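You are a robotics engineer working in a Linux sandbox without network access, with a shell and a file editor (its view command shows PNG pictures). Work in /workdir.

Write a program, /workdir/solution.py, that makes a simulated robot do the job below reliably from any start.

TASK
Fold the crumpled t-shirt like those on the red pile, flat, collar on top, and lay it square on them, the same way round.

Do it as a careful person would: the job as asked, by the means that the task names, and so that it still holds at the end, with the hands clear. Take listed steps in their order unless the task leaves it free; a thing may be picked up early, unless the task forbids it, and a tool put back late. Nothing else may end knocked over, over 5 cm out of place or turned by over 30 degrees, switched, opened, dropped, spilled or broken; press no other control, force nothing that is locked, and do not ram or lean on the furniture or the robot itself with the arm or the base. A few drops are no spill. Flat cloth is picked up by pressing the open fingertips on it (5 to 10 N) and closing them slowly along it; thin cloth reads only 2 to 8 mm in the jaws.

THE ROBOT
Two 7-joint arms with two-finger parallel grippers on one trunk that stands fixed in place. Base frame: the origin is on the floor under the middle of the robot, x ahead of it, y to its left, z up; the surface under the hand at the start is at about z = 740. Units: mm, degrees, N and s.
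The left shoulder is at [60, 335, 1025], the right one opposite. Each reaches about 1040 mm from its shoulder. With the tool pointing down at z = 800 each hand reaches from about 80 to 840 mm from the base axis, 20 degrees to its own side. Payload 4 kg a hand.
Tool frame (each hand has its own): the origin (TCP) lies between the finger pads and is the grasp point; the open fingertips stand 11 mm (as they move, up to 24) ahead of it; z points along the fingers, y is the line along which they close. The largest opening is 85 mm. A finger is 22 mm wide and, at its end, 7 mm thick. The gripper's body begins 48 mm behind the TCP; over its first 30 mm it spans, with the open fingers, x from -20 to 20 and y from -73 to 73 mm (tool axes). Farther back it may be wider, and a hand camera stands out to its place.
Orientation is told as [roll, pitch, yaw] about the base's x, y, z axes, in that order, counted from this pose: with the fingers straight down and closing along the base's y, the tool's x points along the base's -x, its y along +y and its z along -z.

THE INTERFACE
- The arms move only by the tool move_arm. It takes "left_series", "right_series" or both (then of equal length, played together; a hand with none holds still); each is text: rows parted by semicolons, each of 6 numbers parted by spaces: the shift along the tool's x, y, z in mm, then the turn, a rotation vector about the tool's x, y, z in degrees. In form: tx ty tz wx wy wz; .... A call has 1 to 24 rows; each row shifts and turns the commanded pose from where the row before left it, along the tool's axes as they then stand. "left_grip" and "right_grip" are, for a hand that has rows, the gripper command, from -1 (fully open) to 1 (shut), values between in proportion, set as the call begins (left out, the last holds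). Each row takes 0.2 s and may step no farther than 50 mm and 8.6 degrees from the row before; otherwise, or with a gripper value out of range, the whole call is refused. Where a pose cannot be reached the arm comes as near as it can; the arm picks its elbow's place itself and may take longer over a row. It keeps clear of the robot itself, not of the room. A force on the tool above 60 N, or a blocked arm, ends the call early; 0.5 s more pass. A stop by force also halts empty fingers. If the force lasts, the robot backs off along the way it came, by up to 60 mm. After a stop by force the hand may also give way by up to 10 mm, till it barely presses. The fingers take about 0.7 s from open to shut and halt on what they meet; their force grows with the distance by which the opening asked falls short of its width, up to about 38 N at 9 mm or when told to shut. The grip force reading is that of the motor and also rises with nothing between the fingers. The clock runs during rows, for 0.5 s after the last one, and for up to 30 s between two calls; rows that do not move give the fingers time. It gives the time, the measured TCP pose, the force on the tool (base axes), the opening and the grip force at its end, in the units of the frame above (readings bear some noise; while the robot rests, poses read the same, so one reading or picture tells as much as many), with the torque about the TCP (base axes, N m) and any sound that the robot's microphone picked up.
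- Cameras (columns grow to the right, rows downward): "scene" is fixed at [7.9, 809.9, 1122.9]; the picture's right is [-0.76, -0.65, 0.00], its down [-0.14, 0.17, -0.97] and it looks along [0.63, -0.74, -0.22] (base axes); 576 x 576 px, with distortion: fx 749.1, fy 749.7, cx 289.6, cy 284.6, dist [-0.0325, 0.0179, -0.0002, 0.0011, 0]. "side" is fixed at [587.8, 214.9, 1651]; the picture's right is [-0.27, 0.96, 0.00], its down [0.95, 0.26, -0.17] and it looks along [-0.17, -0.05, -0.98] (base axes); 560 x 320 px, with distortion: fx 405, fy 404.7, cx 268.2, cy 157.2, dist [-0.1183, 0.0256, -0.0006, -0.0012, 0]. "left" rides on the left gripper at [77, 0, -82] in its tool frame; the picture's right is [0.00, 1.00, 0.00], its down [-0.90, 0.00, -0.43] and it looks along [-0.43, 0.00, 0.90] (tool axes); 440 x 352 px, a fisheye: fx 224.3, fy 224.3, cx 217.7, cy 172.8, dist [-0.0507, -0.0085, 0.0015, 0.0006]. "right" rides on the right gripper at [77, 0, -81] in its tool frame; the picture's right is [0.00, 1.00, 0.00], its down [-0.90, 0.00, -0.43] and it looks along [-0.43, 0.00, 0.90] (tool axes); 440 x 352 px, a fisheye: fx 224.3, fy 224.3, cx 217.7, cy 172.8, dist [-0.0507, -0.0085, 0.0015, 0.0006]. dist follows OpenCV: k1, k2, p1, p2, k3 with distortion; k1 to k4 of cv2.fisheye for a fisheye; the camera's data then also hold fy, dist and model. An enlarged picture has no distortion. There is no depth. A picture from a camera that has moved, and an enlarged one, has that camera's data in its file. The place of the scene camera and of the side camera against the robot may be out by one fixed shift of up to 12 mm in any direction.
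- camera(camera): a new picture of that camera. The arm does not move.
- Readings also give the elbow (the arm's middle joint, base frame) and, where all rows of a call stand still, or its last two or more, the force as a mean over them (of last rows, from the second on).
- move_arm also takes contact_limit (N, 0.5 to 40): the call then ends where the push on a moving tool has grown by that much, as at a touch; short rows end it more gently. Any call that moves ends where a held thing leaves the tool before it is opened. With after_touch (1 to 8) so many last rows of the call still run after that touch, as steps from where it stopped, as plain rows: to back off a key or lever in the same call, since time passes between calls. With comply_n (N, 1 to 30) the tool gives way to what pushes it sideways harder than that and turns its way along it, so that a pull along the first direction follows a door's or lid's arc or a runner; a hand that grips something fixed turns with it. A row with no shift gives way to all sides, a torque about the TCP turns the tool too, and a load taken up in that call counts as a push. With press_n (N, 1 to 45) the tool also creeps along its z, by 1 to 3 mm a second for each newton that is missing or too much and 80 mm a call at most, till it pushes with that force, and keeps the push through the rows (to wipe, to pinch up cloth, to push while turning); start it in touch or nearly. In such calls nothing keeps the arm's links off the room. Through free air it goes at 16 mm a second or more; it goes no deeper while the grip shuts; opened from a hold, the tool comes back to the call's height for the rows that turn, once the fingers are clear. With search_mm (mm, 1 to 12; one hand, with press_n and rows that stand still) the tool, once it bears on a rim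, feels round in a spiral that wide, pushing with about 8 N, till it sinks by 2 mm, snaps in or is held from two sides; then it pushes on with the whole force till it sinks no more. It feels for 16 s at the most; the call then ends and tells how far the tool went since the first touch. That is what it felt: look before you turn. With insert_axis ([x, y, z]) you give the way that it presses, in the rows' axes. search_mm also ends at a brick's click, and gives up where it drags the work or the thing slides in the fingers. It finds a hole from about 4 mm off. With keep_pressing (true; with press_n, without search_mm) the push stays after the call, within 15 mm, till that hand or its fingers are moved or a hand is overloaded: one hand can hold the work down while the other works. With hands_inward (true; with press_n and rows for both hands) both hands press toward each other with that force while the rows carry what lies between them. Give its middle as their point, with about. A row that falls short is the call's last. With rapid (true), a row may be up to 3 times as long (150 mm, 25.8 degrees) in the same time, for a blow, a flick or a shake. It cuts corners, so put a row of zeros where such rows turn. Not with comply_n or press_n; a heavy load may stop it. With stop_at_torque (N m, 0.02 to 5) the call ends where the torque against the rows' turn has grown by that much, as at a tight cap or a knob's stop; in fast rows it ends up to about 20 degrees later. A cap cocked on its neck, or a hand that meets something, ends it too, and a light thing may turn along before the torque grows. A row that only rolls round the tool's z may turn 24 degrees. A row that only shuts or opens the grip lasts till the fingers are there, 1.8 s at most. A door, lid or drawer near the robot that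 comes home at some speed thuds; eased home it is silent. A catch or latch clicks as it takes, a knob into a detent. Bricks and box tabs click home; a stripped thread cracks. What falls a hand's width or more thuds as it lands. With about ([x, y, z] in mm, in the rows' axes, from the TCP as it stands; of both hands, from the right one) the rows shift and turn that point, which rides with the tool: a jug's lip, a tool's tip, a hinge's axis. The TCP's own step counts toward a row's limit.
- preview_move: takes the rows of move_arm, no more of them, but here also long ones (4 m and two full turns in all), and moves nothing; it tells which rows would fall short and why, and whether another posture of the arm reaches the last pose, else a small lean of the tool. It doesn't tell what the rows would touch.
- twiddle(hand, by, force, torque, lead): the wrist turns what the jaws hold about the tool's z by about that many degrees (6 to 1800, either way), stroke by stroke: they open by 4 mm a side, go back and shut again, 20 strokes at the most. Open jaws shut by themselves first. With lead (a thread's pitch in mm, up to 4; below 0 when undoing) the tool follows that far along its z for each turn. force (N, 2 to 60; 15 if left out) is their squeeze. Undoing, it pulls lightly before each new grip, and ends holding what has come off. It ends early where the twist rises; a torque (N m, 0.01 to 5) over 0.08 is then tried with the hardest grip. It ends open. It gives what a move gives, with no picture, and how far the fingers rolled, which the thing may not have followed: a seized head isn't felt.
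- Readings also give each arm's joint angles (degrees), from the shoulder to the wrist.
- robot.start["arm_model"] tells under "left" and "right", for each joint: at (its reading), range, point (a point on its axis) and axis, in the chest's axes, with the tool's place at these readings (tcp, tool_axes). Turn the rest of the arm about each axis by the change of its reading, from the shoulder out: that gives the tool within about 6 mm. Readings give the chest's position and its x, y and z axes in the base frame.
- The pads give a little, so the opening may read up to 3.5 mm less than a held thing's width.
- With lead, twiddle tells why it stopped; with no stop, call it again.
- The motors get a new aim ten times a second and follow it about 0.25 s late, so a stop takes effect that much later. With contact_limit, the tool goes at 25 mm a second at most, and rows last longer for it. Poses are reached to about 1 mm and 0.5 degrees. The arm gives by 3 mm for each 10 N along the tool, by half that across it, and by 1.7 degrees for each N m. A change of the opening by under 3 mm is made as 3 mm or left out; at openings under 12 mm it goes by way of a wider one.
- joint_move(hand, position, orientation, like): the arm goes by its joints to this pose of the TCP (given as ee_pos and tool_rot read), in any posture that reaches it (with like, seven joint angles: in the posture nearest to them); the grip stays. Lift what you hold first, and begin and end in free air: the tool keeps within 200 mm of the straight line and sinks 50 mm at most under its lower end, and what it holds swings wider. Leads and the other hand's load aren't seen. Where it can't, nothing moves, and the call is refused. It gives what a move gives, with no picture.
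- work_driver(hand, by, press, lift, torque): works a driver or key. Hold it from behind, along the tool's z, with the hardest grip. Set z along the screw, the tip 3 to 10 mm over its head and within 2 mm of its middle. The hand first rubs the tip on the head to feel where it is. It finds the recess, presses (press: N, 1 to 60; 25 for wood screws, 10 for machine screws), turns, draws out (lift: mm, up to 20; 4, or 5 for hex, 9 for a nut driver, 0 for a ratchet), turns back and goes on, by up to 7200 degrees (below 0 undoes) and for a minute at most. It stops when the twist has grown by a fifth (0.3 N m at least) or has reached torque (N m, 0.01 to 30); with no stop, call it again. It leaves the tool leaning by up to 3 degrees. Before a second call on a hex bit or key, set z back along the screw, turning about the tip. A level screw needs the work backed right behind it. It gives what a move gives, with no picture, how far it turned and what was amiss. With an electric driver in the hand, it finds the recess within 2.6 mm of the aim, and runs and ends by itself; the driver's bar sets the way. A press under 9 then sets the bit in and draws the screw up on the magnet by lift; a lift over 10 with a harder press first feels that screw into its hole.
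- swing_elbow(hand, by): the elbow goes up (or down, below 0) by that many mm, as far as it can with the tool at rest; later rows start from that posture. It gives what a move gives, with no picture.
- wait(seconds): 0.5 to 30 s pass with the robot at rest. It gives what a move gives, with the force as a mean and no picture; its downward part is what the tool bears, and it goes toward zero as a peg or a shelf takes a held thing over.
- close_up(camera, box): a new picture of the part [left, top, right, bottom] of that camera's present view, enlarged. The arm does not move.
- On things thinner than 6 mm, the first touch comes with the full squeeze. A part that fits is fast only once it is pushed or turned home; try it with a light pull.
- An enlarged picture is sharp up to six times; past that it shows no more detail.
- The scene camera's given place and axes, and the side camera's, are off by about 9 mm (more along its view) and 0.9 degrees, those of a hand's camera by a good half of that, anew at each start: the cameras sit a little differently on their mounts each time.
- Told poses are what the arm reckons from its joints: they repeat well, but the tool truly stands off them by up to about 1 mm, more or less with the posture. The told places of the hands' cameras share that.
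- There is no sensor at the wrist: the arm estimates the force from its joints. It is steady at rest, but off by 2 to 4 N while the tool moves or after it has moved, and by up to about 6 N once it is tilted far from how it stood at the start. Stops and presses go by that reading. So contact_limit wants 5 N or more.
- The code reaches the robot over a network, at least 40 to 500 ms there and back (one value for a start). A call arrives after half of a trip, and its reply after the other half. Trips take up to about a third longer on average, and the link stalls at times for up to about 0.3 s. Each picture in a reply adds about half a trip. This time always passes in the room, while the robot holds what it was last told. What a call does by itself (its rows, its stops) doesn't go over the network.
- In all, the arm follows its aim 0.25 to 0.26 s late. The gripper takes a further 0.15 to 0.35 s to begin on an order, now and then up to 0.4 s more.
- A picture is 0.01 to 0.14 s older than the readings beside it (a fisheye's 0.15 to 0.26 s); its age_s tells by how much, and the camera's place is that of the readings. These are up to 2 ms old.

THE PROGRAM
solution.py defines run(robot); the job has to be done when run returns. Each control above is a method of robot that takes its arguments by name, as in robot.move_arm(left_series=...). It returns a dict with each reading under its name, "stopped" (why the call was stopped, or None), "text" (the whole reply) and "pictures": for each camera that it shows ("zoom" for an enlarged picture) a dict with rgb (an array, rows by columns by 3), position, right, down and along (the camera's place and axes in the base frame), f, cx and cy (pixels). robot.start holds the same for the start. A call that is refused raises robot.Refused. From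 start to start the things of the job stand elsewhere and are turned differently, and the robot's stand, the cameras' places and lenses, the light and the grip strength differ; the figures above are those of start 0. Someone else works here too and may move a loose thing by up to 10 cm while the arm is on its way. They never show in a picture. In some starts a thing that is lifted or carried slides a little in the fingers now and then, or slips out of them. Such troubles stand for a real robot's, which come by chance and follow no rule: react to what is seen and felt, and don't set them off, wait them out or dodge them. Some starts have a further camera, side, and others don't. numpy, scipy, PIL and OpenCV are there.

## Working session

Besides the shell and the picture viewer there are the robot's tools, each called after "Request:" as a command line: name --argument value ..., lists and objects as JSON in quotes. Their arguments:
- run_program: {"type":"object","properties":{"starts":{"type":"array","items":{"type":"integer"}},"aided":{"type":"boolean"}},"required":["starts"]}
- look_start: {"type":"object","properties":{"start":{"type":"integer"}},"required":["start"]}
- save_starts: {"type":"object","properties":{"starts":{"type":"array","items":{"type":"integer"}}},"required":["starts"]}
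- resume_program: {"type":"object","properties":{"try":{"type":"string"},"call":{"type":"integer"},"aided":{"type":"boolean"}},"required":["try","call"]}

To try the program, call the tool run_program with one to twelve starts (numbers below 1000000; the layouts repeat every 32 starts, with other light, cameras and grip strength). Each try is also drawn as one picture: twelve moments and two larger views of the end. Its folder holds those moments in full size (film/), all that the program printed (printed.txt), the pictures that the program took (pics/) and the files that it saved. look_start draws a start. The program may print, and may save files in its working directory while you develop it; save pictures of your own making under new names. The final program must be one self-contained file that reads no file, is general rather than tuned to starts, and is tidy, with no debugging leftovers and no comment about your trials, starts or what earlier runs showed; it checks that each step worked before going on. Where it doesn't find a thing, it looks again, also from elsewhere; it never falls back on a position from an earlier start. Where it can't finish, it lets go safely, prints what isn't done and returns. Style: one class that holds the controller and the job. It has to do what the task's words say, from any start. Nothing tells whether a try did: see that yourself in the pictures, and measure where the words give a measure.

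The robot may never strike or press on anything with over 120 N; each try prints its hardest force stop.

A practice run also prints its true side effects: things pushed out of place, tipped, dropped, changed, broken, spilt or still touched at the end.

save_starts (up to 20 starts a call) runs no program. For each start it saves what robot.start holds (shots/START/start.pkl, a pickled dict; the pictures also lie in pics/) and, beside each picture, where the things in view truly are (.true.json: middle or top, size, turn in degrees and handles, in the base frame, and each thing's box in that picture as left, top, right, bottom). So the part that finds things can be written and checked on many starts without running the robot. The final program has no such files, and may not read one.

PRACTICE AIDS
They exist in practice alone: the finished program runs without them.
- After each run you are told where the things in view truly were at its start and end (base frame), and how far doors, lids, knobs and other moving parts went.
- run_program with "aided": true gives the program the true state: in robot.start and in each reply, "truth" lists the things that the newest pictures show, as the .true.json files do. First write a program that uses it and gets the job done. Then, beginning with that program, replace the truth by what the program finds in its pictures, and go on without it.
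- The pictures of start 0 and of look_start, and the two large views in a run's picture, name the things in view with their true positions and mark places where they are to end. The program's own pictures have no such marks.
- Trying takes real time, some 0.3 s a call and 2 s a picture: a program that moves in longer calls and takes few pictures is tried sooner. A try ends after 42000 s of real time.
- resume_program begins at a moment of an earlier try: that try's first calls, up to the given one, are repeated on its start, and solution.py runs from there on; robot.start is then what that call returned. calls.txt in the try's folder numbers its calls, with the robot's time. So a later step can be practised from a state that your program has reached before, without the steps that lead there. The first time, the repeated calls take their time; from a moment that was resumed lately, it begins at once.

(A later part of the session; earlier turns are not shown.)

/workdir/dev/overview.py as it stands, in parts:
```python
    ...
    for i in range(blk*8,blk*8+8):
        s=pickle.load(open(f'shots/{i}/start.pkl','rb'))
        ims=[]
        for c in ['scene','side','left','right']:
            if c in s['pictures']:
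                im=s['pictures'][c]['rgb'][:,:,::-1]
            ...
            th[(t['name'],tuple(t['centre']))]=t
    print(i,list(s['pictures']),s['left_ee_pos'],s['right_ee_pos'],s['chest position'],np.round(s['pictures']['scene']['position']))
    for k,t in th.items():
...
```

View /workdir/dev/ov0.png

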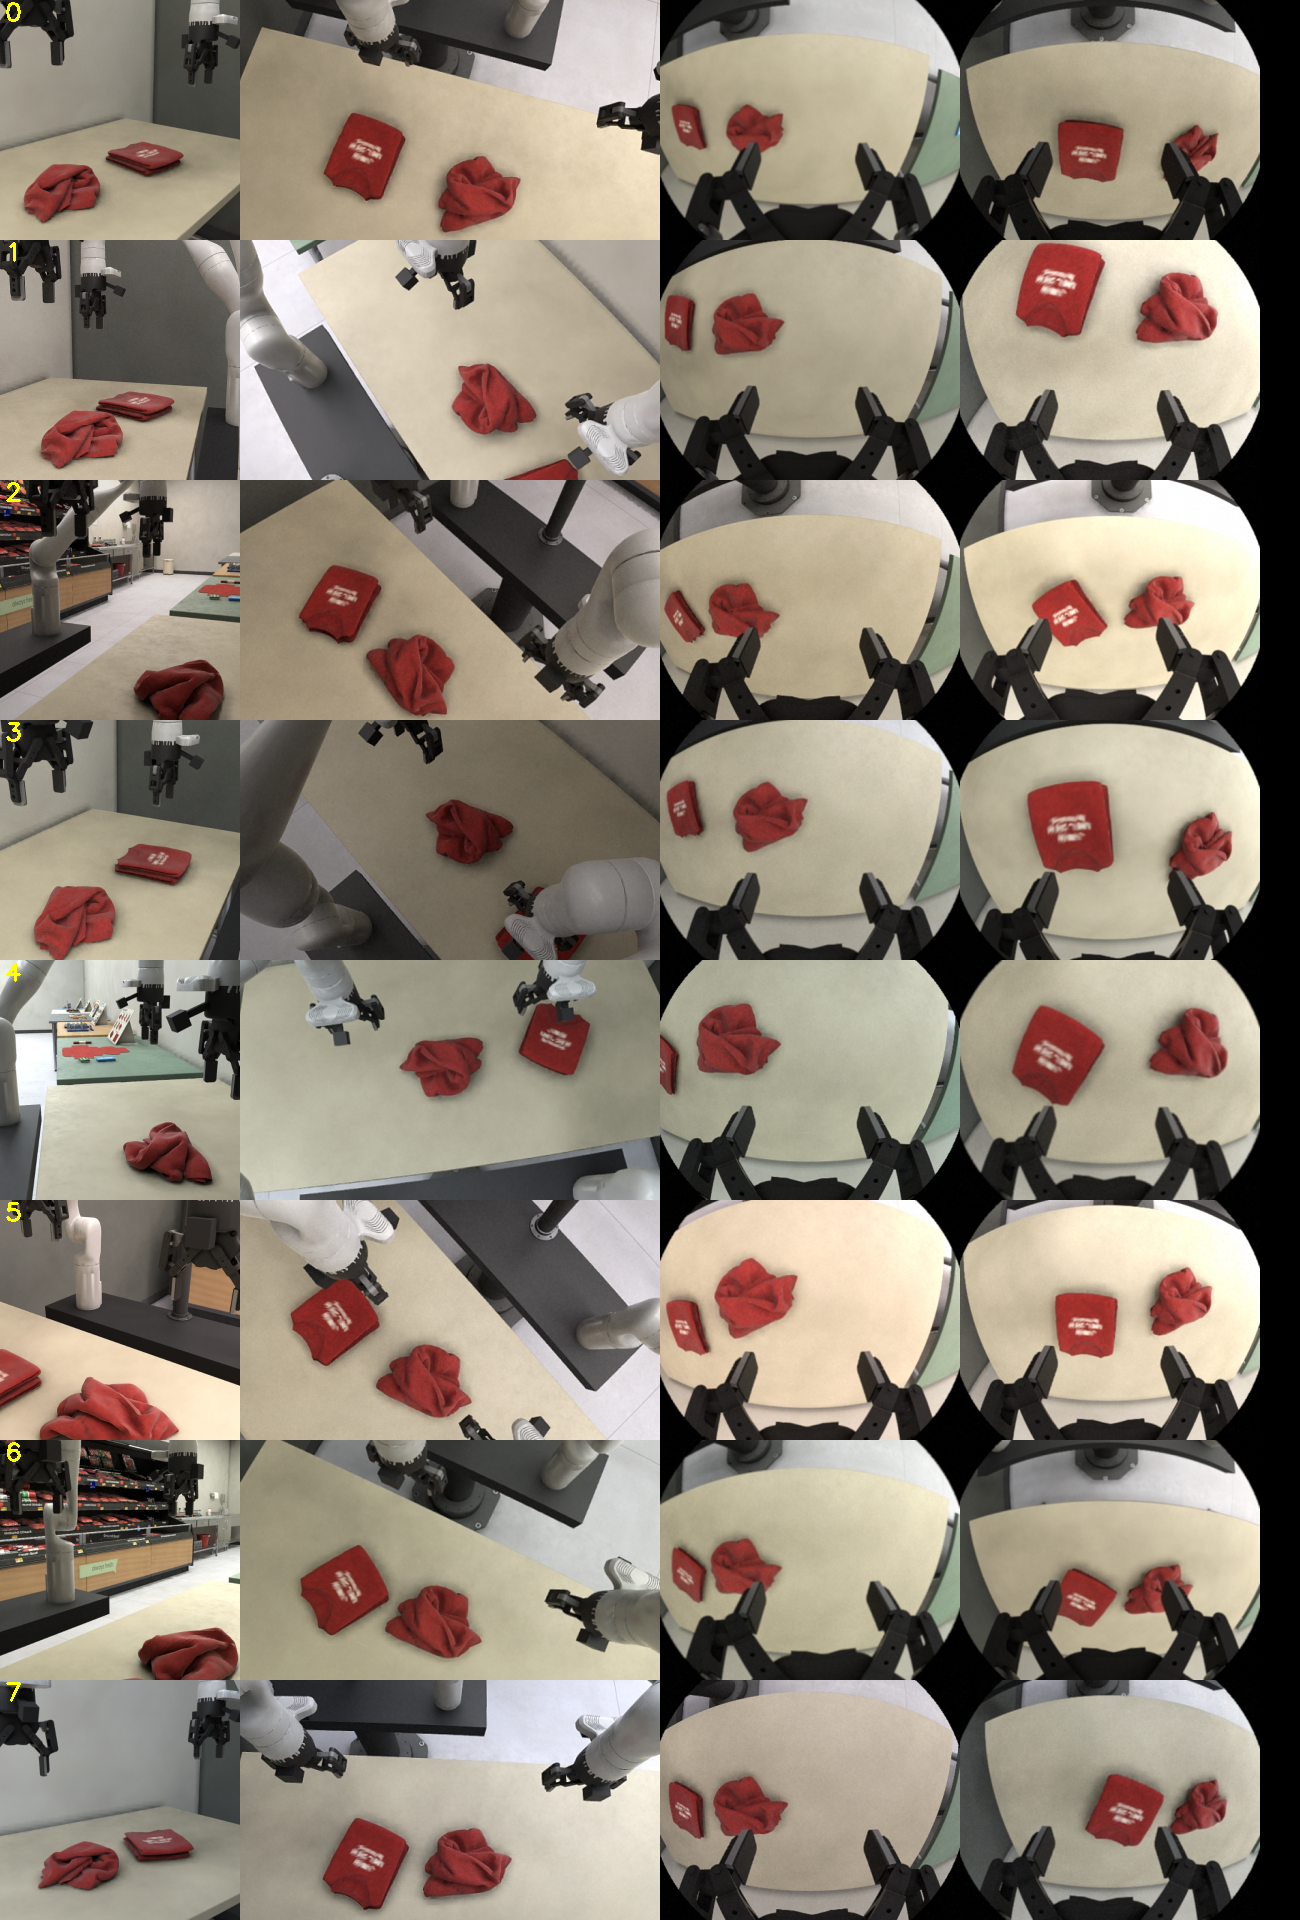

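View /workdir/dev/ov1.png

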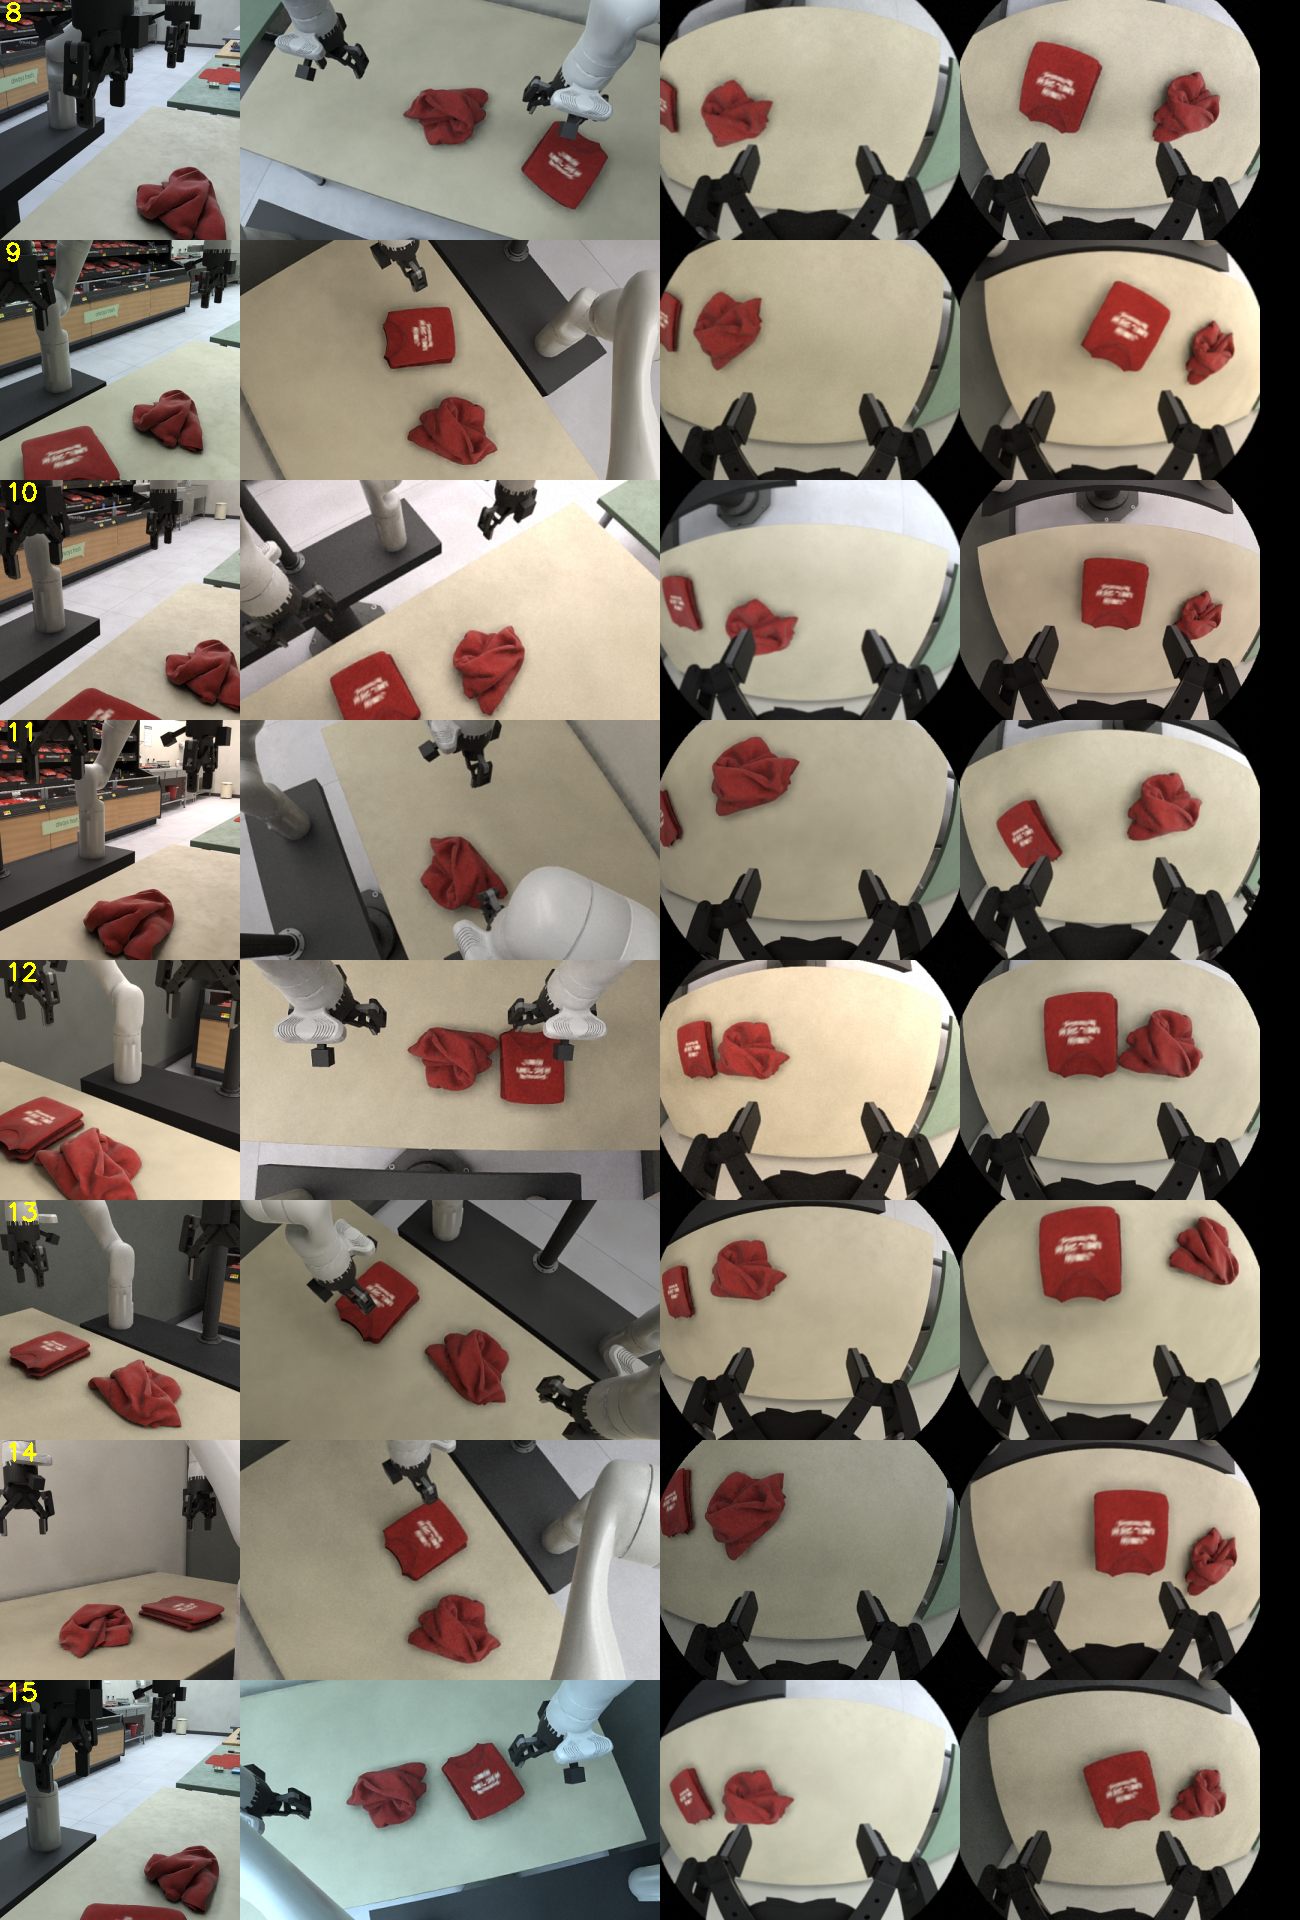

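```bash
cd /workdir; cat > dev/geo.py <<'E'
import numpy as np, cv2
def project(p,P):
    P=np.asarray(P,float); d=P-np.asarray(p['position'])
    x=d@np.asarray(p['right']); y=d@np.asarray(p['down']); z=d@np.asarray(p['along'])
    k=p.get('dist'); fy=p.get('fy',p['f'])
    if p.get('model')=='fisheye':
        r=np.hypot(x,y)+1e-9; th=np.arctan2(r,z); t2=th*th
        s=th*(1+t2*(k[0]+t2*(k[1]+t2*(k[2]+t2*k[3]))))/r
        u,v=x*s,y*s; bad=th>1.3
    else:
        zz=np.maximum(z,1e-6); u,v=x/zz,y/zz; r2=u*u+v*v; bad=(z<=0)|(r2>1.2)
        if k is not None:
            g=1+r2*(k[0]+r2*(k[1]+r2*k[4]))
            u,v=u*g+2*k[2]*u*v+k[3]*(r2+2*u*u), v*g+k[2]*(r2+2*v*v)+2*k[3]*u*v
    out=np.stack([u*p['f']+p['cx'],v*fy+p['cy']],-1); out[bad]=-1e4
    return out
def ortho(p,x0,x1,y0,y1,res=2,z=740):
    xs=np.arange(x1,x0,-res); ys=np.arange(y1,y0,-res)
    X,Y=np.meshgrid(xs,ys,indexing='ij')
    uv=project(p,np.stack([X,Y,np.full(X.shape,z)],-1)).astype(np.float32)
    return cv2.remap(p['rgb'],uv[...,0],uv[...,1],cv2.INTER_CUBIC)
E
cat > dev/ov2.py <<'E'
import pickle,sys; sys.path.insert(0,'dev')
from geo import *
T=[]
for i in range(32):
    s=pickle.load(open(f'shots/{i}/start.pkl','rb'))
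    a=ortho(s['pictures']['left'],0,1200,-1000,1100,5); b=ortho(s['pictures']['right'],0,1200,-1000,1100,5)
    ym=int((1100-(s['left_ee_pos'][1]+s['right_ee_pos'][1])/2)/5)
    a[:,ym:]=b[:,ym:]
    a=np.ascontiguousarray(a[:,:,::-1])
    for x in range(0,1200,200): cv2.line(a,(0,(1200-x)//5),(1000,(1200-x)//5),(255,100,0),1)
    for y in range(-800,1100,400): cv2.line(a,((1100-y)//5,0),((1100-y)//5,1000),(255,100,0) if y else (0,255,0),1)
    cv2.putText(a,str(i),(5,20),0,0.8,(0,255,255),2)
    T.append(a)
cv2.imwrite('dev/tab.png',np.vstack([np.hstack(T[i*4:i*4+4]) for i in range(8)]))
E
python3 dev/ov2.py
```

```text
(no output)
```

View /workdir/dev/tab.png

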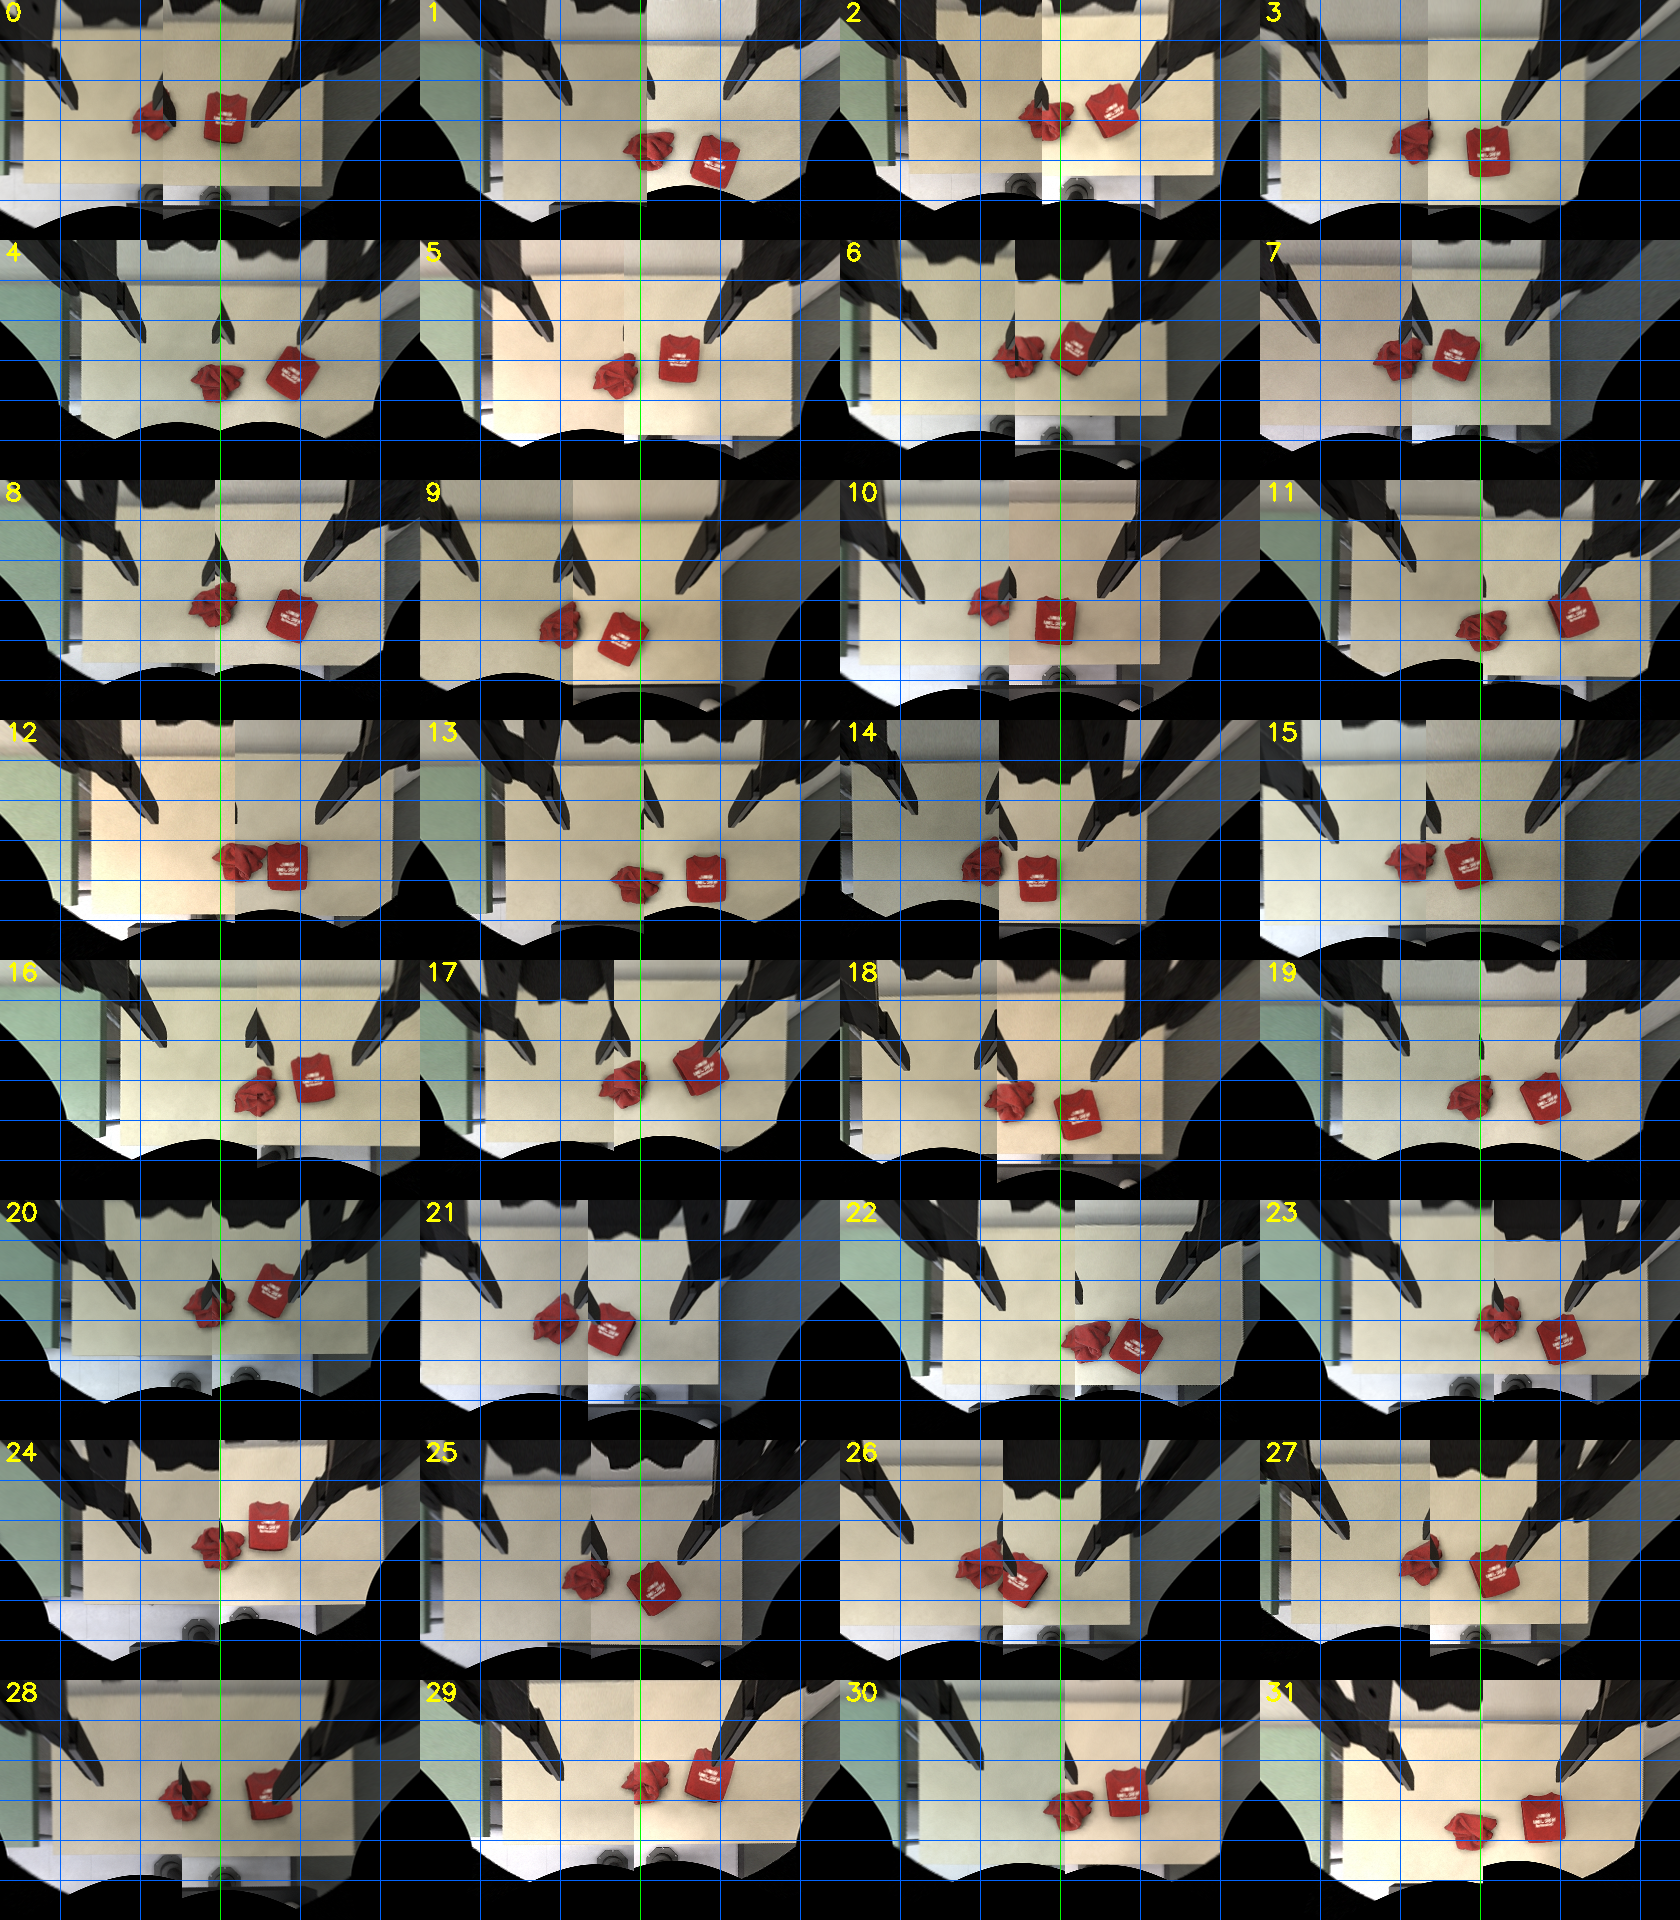

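```bash
cd /workdir; cat > dev/base0.py <<'E'
import time, pickle, os
import numpy as np, cv2
from scipy.spatial.transform import Rotation as Rot
R0=np.diag([-1.,1,-1])
def rpy(r,p,y): return Rot.from_euler('xyz',[r,p,y],degrees=True).as_matrix()@R0
class B:
    def __init__(s,robot):
        s.r=robot; s.last=robot.start; s.t0=time.time(); s.n=0
        s.cmd={h:s.pose(h) for h in('left','right')}
    def pose(s,h):
        return np.array(s.last[h+'_ee_pos'],float), rpy(*s.last[h+'_tool_rot'])
    def log(s,tag):
        l=s.last
        print(f"[{time.time()-s.t0:6.1f}] t={l['t']:.1f} {tag} stop={l['stopped']}",*[f"{h[0]}:{l[h+'_ee_pos']} {l[h+'_tool_rot']} F{l[h+'_ft_force']} w{l[h+'_width']}" for h in('left','right')], 'pics',list(l.get('pictures',{})),flush=True)
    def truth(s):
        t=s.last.get('truth')
        if t is None: return None
        if isinstance(t,dict): t=t['things']
        for x in t:
            if 'lies_open' in x: print('   truth',x); return x
    def go(s,left=None,right=None,n=None,step=40,tag='',**kw):
        tg={h:v for h,v in(('left',left),('right',right)) if v is not None}
        cur={h:s.pose(h) for h in tg}
        tg={h:(np.array(v[0],float),cur[h][1] if v[1] is None else v[1]) for h,v in tg.items()}
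        if n is None:
            n=1
            for h in tg:
                n=max(n,int(np.ceil(np.linalg.norm(tg[h][0]-cur[h][0])/step)),int(np.ceil(np.degrees(Rot.from_matrix(cur[h][1].T@tg[h][1]).magnitude())/8)))
        rows={}
        for h in tg:
            w=Rot.from_matrix(cur[h][1].T@tg[h][1]).as_rotvec()/n; d=(tg[h][0]-cur[h][0])/n; R=cur[h][1]; rows[h]=[]
            for i in range(n):
                rows[h].append(' '.join('%.3f'%v for v in np.r_[R.T@d,np.degrees(w)])); R=R@Rot.from_rotvec(w).as_matrix()
        for i in range(0,n,24):
            s.last=s.r.move_arm(**{h+'_series':';'.join(rows[h][i:i+24]) for h in rows},**kw)
        s.log(tag); return s.last
    def still(s,h,n=1,tag='',**kw):
        s.last=s.r.move_arm(**{x+'_series':';'.join(['0 0 0 0 0 0']*n) for x in ([h] if isinstance(h,str) else h)},**kw); s.log(tag)
    def cam(s,c):
        r=s.r.camera(camera=c); print(f"[{time.time()-s.t0:6.1f}] cam {c}",[k for k in r if k!='pictures'][:4]); s.last={**s.last,**r}; return r['pictures'][c]
E
cat dev/base0.py > solution.py; cat >> solution.py <<'E'
def run(robot):
    b=B(robot); t=b.truth(); print(os.getcwd(), os.listdir('.'))
    c=np.array(t['centre'])
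    b.go(left=([c[0],c[1]+350,1100],None),right=([c[0]+20,-350,950],None),tag='over pile')
    print(b.last['text'])
    b.cam('right'); robot.close_up(camera='right',box=[110,40,330,260])
    b.go(left=([c[0]-30,c[1],950],None),tag='over')
    b.cam('left'); r=robot.close_up(camera='left',box=[110,40,330,260]); print({k:v for k,v in r['pictures']['zoom'].items() if k!='rgb'},r['pictures']['zoom']['rgb'].shape)
    b.go(left=([c[0],c[1],830],None),tag='pre')
    b.go(left=([c[0],c[1],770],None),tag='down',contact_limit=6)
    print(b.last['text'])
    b.still('left',5,left_grip=1,tag='shut')
    b.go(left=([c[0],c[1],1250],None),tag='lift')
    b.cam('scene'); b.truth(); b.cam('side'); b.truth(); b.cam('left')
    b.go(right=([c[0],-300,950],rpy(70,0,0)@Rot.from_euler('z',0).as_matrix()),tag='look')
    b.cam('right')
    print(b.last['text'])
E
```

```text
(no output)
```

Request:
run_program --starts '[4]' --aided true

```text
start 4: the program ran to its end; ended at 23 s after 15 calls; force stops 0; side effects: promo shirt is still touched; picture: runs/003_start4/film.png
truly, at the start (base frame, mm): red kids t-shirt middle [492.0, 9.0, 766.0], its own corners (two of the hem, then the upper outer ends) [[507.0, -4.0, 741.0], [494.0, 62.0, 741.0], [486.0, 103.0, 745.0], [530.0, -83.0, 741.0]], the middle of its top edge [531.0, 117.0, 741.0], 24% lying open; folded kids t-shirt middle [530.0, -348.0, 771.0], turned -123.0 degrees; folded kids t-shirt middle [538.0, -346.0, 750.0], turned -125.0 degrees
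truly, at the end (base frame, mm): red kids t-shirt middle [494.0, 8.0, 1166.0], its own corners (two of the hem, then the upper outer ends) [[510.0, 6.0, 1167.0], [502.0, 5.0, 1112.0], [481.0, 39.0, 1114.0], [528.0, -13.0, 1096.0]], the middle of its top edge [533.0, 73.0, 1098.0], 14% lying open; folded kids t-shirt middle [530.0, -348.0, 771.0], turned -123.0 degrees; folded kids t-shirt middle [538.0, -346.0, 750.0], turned -125.0 degrees
7.3 pre stop=None l:[492.3, 8.5, 830.4] [0.1, 0.0, 0.0] F[-1.4, 0.9, -0.3] w85.2 r:[511.9, -350.3, 950.4] [0.0, 0.0, 0.0] F[-0.4, 1.6, 0.2] w85.2 pics []
[  24.2] t=10.4 down stop=None l:[491.8, 9.0, 770.1] [0.1, -0.1, 0.0] F[1.1, 2.3, 2.0] w85.2 r:[511.8, -350.3, 950.3] [0.0, 0.0, 0.0] F[-0.5, 1.5, 0.3] w85.2 pics []
t: 10.4
left_ee_pos: [491.8, 9.0, 770.1]
left_tool_rot: [0.1, -0.1, 0.0]
left_ft_force: [1.1, 2.3, 2.0]
left_wrist_torque: [-0.22, 0.13, 0.08]
left_width: 85.2
left_grasp_force: 0.3
left_joint angles: [12.8, 58.1, -44.7, 85.2, 46.1, 56.2, 109.6]
left_elbow: [407.0, 258.0, 1250.9]
right_ee_pos: [511.8, -350.3, 950.3]
right_tool_rot: [0.0, 0.0, 0.0]
right_ft_force: [-0.5, 1.5, 0.3]
right_wrist_torque: [-0.17, -0.13, 0.0]
right_width: 85.2
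right_grasp_force: 0.1
right_joint angles: [-36.5, 35.3, -54.7, 92.2, 30.4, 68.6, 155.4]
right_elbow: [247.0, -478.0, 1370.9]
left joints allow a turn about the tool's z of: [80.0, -360.0]
chest position: [0.1, -0.1, 1024.7]
chest axes: [[1.0, 0.0, 0.0], [0.0, 1.0, 0.0], [0.0, 0.0, 1.0]]
[  87.6] t=14.1 shut stop=None l:[493.8, 7.9, 778.1] [-0.1, -0.3, -0.1] F[-0.5, -0.1, 13.4] w21.6 r:[511.6, -350.3, 950.4] [0.0, 0.0, 0.0] F[-0.3, 1.5, 0.2] w85.2 pics []
[ 173.8] t=19.1 lift stop=None l:[492.0, 9.9, 1201.4] [-0.8, -1.1, 0.1] F[-1.0, 0.3, -2.6] w20.8 r:[511.8, -350.4, 950.3] [0.0, 0.0, 0.0] F[-0.1, 1.4, 0.2] w85.2 pics []
[ 178.0] cam scene ['stopped', 'text', 'taken', 'truth']
   truth {'name': 'red kids t-shirt', 'centre': [494.0, 8.0, 1166.0], 'corners': [[411.0, 61.0, 1126.0], [416.0, -32.0, 1184.0], [573.0, -22.0, 1173.0], [560.0, 63.0, 1124.0]], 'top_z': 1222.0, 'own_corners': [[510.0, 6.0, 1167.0], [502.0, 4.0, 1112.0], [481.0, 38.0, 1113.0], [528.0, -14.0, 1096.0]], 'lies_open': 0.14, 'neck': [533.0, 69.0, 1097.0]}
[ 183.4] cam side ['stopped', 'text', 'taken', 'truth']
   truth {'name': 'red kids t-shirt', 'centre': [494.0, 8.0, 1166.0], 'corners': [[410.0, 61.0, 1126.0], [416.0, -32.0, 1184.0], [573.0, -22.0, 1173.0], [558.0, 66.0, 1136.0]], 'top_z': 1222.0, 'own_corners': [[510.0, 6.0, 1167.0], [502.0, 5.0, 1112.0], [481.0, 38.0, 1113.0], [528.0, -14.0, 1096.0]], 'lies_open': 0.14, 'neck': [533.0, 71.0, 1098.0]}
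[ 188.6] cam left ['stopped', 'text', 'taken', 'truth']
[ 230.4] t=22.6 look stop=None l:[492.0, 10.1, 1201.4] [-0.7, -1.0, 0.1] F[-0.5, -0.4, 0.0] w20.8 r:[492.0, -300.4, 950.9] [69.8, -0.1, 0.0] F[0.0, -0.5, 1.1] w85.2 pics []
[ 234.0] cam right ['stopped', 'text', 'taken', 'truth']
taken
```

View /workdir/runs/003_start4/film.png

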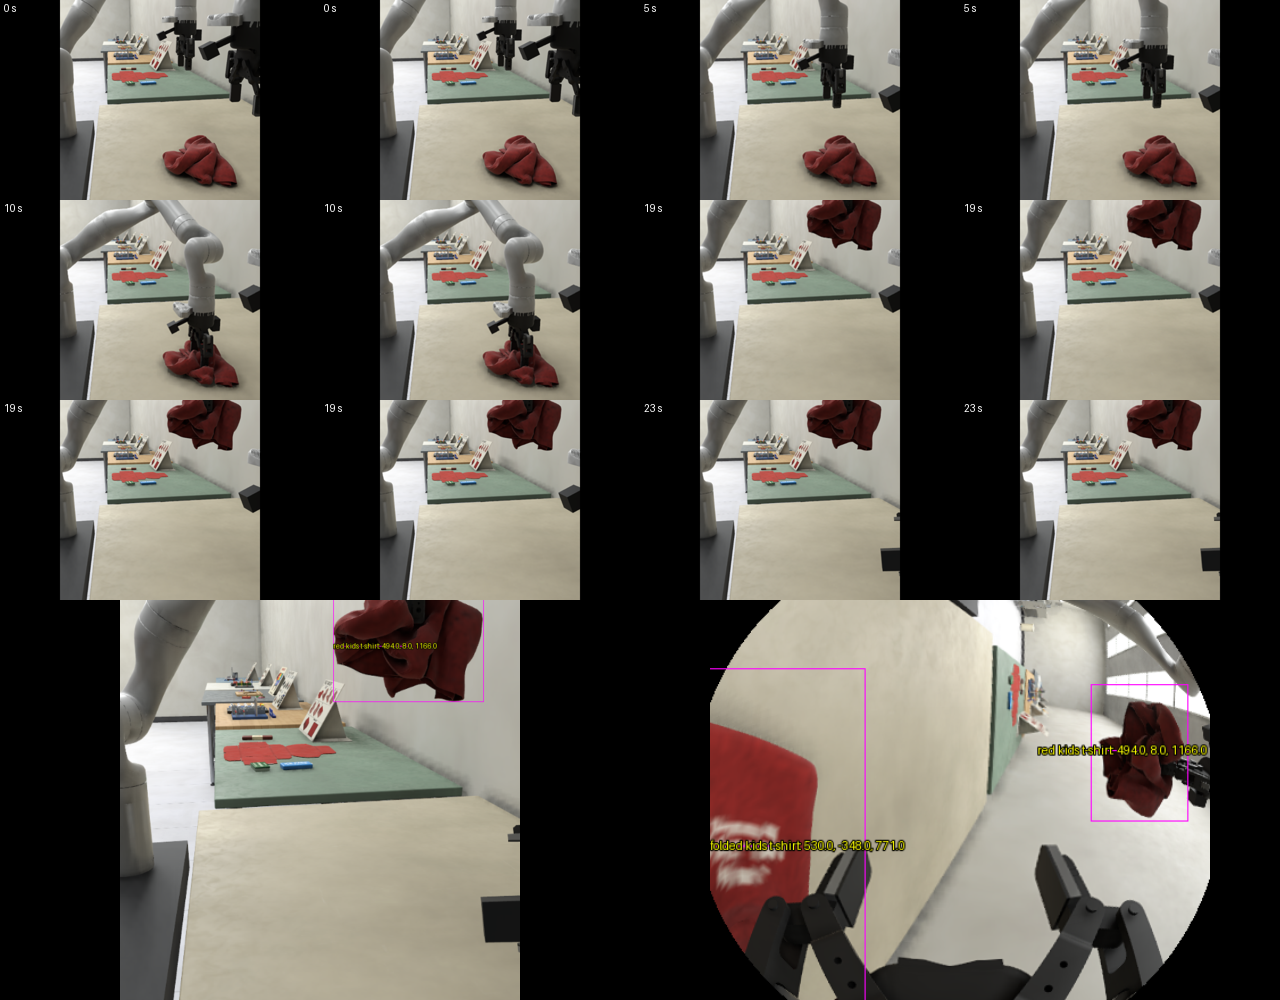

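```bash
cd /workdir; ls -R runs/003_start4; cat runs/003_start4/calls.txt | cut -c1-200; head -50 runs/003_start4/printed.txt
```

```text
runs/003_start4:
calls.txt
film
film.png
pics
printed.txt
solution.py

runs/003_start4/film:
00_0s.png
01_0s.png
02_5s.png
03_5s.png
04_10s.png
05_10s.png
06_19s.png
07_19s.png
08_19s.png
09_19s.png
10_23s.png
11_23s.png

runs/003_start4/pics:
000_left.json
000_left.png
000_right.json
000_right.png
000_scene.json
000_scene.png
000_side.json
000_side.png
002_right.json
002_right.png
003_zoom.json
003_zoom.png
006_left.json
006_left.png
007_zoom.json
007_zoom.png
014_scene.json
014_scene.png
015_side.json
015_side.png
016_left.json
016_left.png
018_right.json
018_right.png
1 1.6 s move_arm
2 1.8 s camera
3 2.1 s close_up
4 5.1 s move_arm
5 5.2 s camera
6 5.5 s close_up
7 7.3 s move_arm
8 10.4 s move_arm
9 14.1 s move_arm
10 19.1 s move_arm
11 19.3 s camera
12 19.6 s camera
13 19.9 s camera
14 22.6 s move_arm
15 22.8 s camera
   truth {'name': 'red kids t-shirt', 'centre': [492.0, 9.0, 766.0], 'corners': [[407.0, -44.0, 771.0], [556.0, -111.0, 747.0], [561.0, 100.0, 748.0], [399.0, 80.0, 745.0]], 'top_z': 813.0, 'own_corners': [[507.0, -4.0, 741.0], [494.0, 62.0, 741.0], [486.0, 103.0, 745.0], [530.0, -83.0, 741.0]], 'lies_open': 0.24, 'neck': [531.0, 117.0, 741.0]}
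/workdir/runs/003_start4 ['.link', 'solution.py', 'printed.txt', 'pics']
[   0.9] t=1.6 over pile stop=None l:[491.8, 359.0, 1100.9] [-0.1, -0.1, 0.0] F[0.2, 1.0, 0.0] w85.2 r:[511.9, -350.2, 950.3] [0.2, 0.1, 0.0] F[-0.5, 1.8, 0.7] w85.2 pics []
t: 1.6
left_ee_pos: [491.8, 359.0, 1100.9]
left_tool_rot: [-0.1, -0.1, 0.0]
left_ft_force: [0.2, 1.0, 0.0]
left_wrist_torque: [-0.1, 0.0, 0.13]
left_width: 85.2
left_grasp_force: 0.2
left_joint angles: [-43.1, 28.9, -66.9, 75.5, 26.3, 92.0, 160.1]
left_elbow: [197.9, 472.2, 1396.2]
right_ee_pos: [511.9, -350.2, 950.3]
right_tool_rot: [0.2, 0.1, 0.0]
right_ft_force: [-0.5, 1.8, 0.7]
right_wrist_torque: [-0.22, -0.18, 0.01]
right_width: 85.2
right_grasp_force: 0.0
right_joint angles: [-36.6, 35.4, -54.8, 92.1, 30.3, 68.7, 155.5]
right_elbow: [246.9, -478.9, 1371.0]
left joints allow a turn about the tool's z of: [40.0, -360.0]
right joints allow a turn about the tool's z of: [360.0, -50.0]
chest position: [0.1, -0.1, 1024.7]
chest axes: [[1.0, 0.0, 0.0], [0.0, 1.0, 0.0], [0.0, 0.0, 1.0]]
[   1.4] cam right ['stopped', 'text', 'taken', 'truth']
[   3.4] t=5.1 over stop=None l:[462.0, 8.8, 948.4] [0.2, 0.0, 0.0] F[1.2, 0.1, -1.4] w85.2 r:[511.8, -350.4, 950.4] [0.0, 0.0, 0.0] F[-0.5, 1.6, 0.3] w85.2 pics []
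[   4.1] cam left ['stopped', 'text', 'taken', 'truth']
{'position': array([ 385.5,    9.8, 1028.9]), 'right': array([0.0012, 1.    , 0.0011]), 'down': array([ 0.902 , -0.0016,  0.4318]), 'along': array([ 4.318e-01,  5.000e-04, -9.020e-01]), 'f': 337.0, 'cx': 213.9, 'cy': 275.1, 'age_s': 0.251} (440, 440, 3)
[   5.4] t=7.3 pre stop=None l:[492.3, 8.5, 830.4] [0.1, 0.0, 0.0] F[-1.4, 0.9, -0.3] w85.2 r:[511.9, -350.3, 950.4] [0.0, 0.0, 0.0] F[-0.4, 1.6, 0.2] w85.2 pics []
[  24.2] t=10.4 down stop=None l:[491.8, 9.0, 770.1] [0.1, -0.1, 0.0] F[1.1, 2.3, 2.0] w85.2 r:[511.8, -350.3, 950.3] [0.0, 0.0, 0.0] F[-0.5, 1.5, 0.3] w85.2 pics []
t: 10.4
left_ee_pos: [491.8, 9.0, 770.1]
left_tool_rot: [0.1, -0.1, 0.0]
left_ft_force: [1.1, 2.3, 2.0]
left_wrist_torque: [-0.22, 0.13, 0.08]
left_width: 85.2
left_grasp_force: 0.3
left_joint angles: [12.8, 58.1, -44.7, 85.2, 46.1, 56.2, 109.6]
left_elbow: [407.0, 258.0, 1250.9]
right_ee_pos: [511.8, -350.3, 950.3]
right_tool_rot: [0.0, 0.0, 0.0]
right_ft_force: [-0.5, 1.5, 0.3]
right_wrist_torque: [-0.17, -0.13, 0.0]
right_width: 85.2
right_grasp_force: 0.1
right_joint angles: [-36.5, 35.3, -54.7, 92.2, 30.4, 68.6, 155.4]
right_elbow: [247.0, -478.0, 1370.9]
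left joints allow a turn about the tool's z of: [80.0, -360.0]
chest position: [0.1, -0.1, 1024.7]
chest axes: [[1.0, 0.0, 0.0], [0.0, 1.0, 0.0], [0.0, 0.0, 1.0]]
```

```bash
cd /workdir; python3 -c "
import cv2,numpy as np
a=[cv2.resize(cv2.imread('runs/003_start4/pics/'+f),None,fx=1.8,fy=1.8,interpolation=cv2.INTER_CUBIC) for f in ['003_zoom.png','007_zoom.png']]
cv2.imwrite('dev/v.png',np.hstack(a))"
```

```text
(no output)
```

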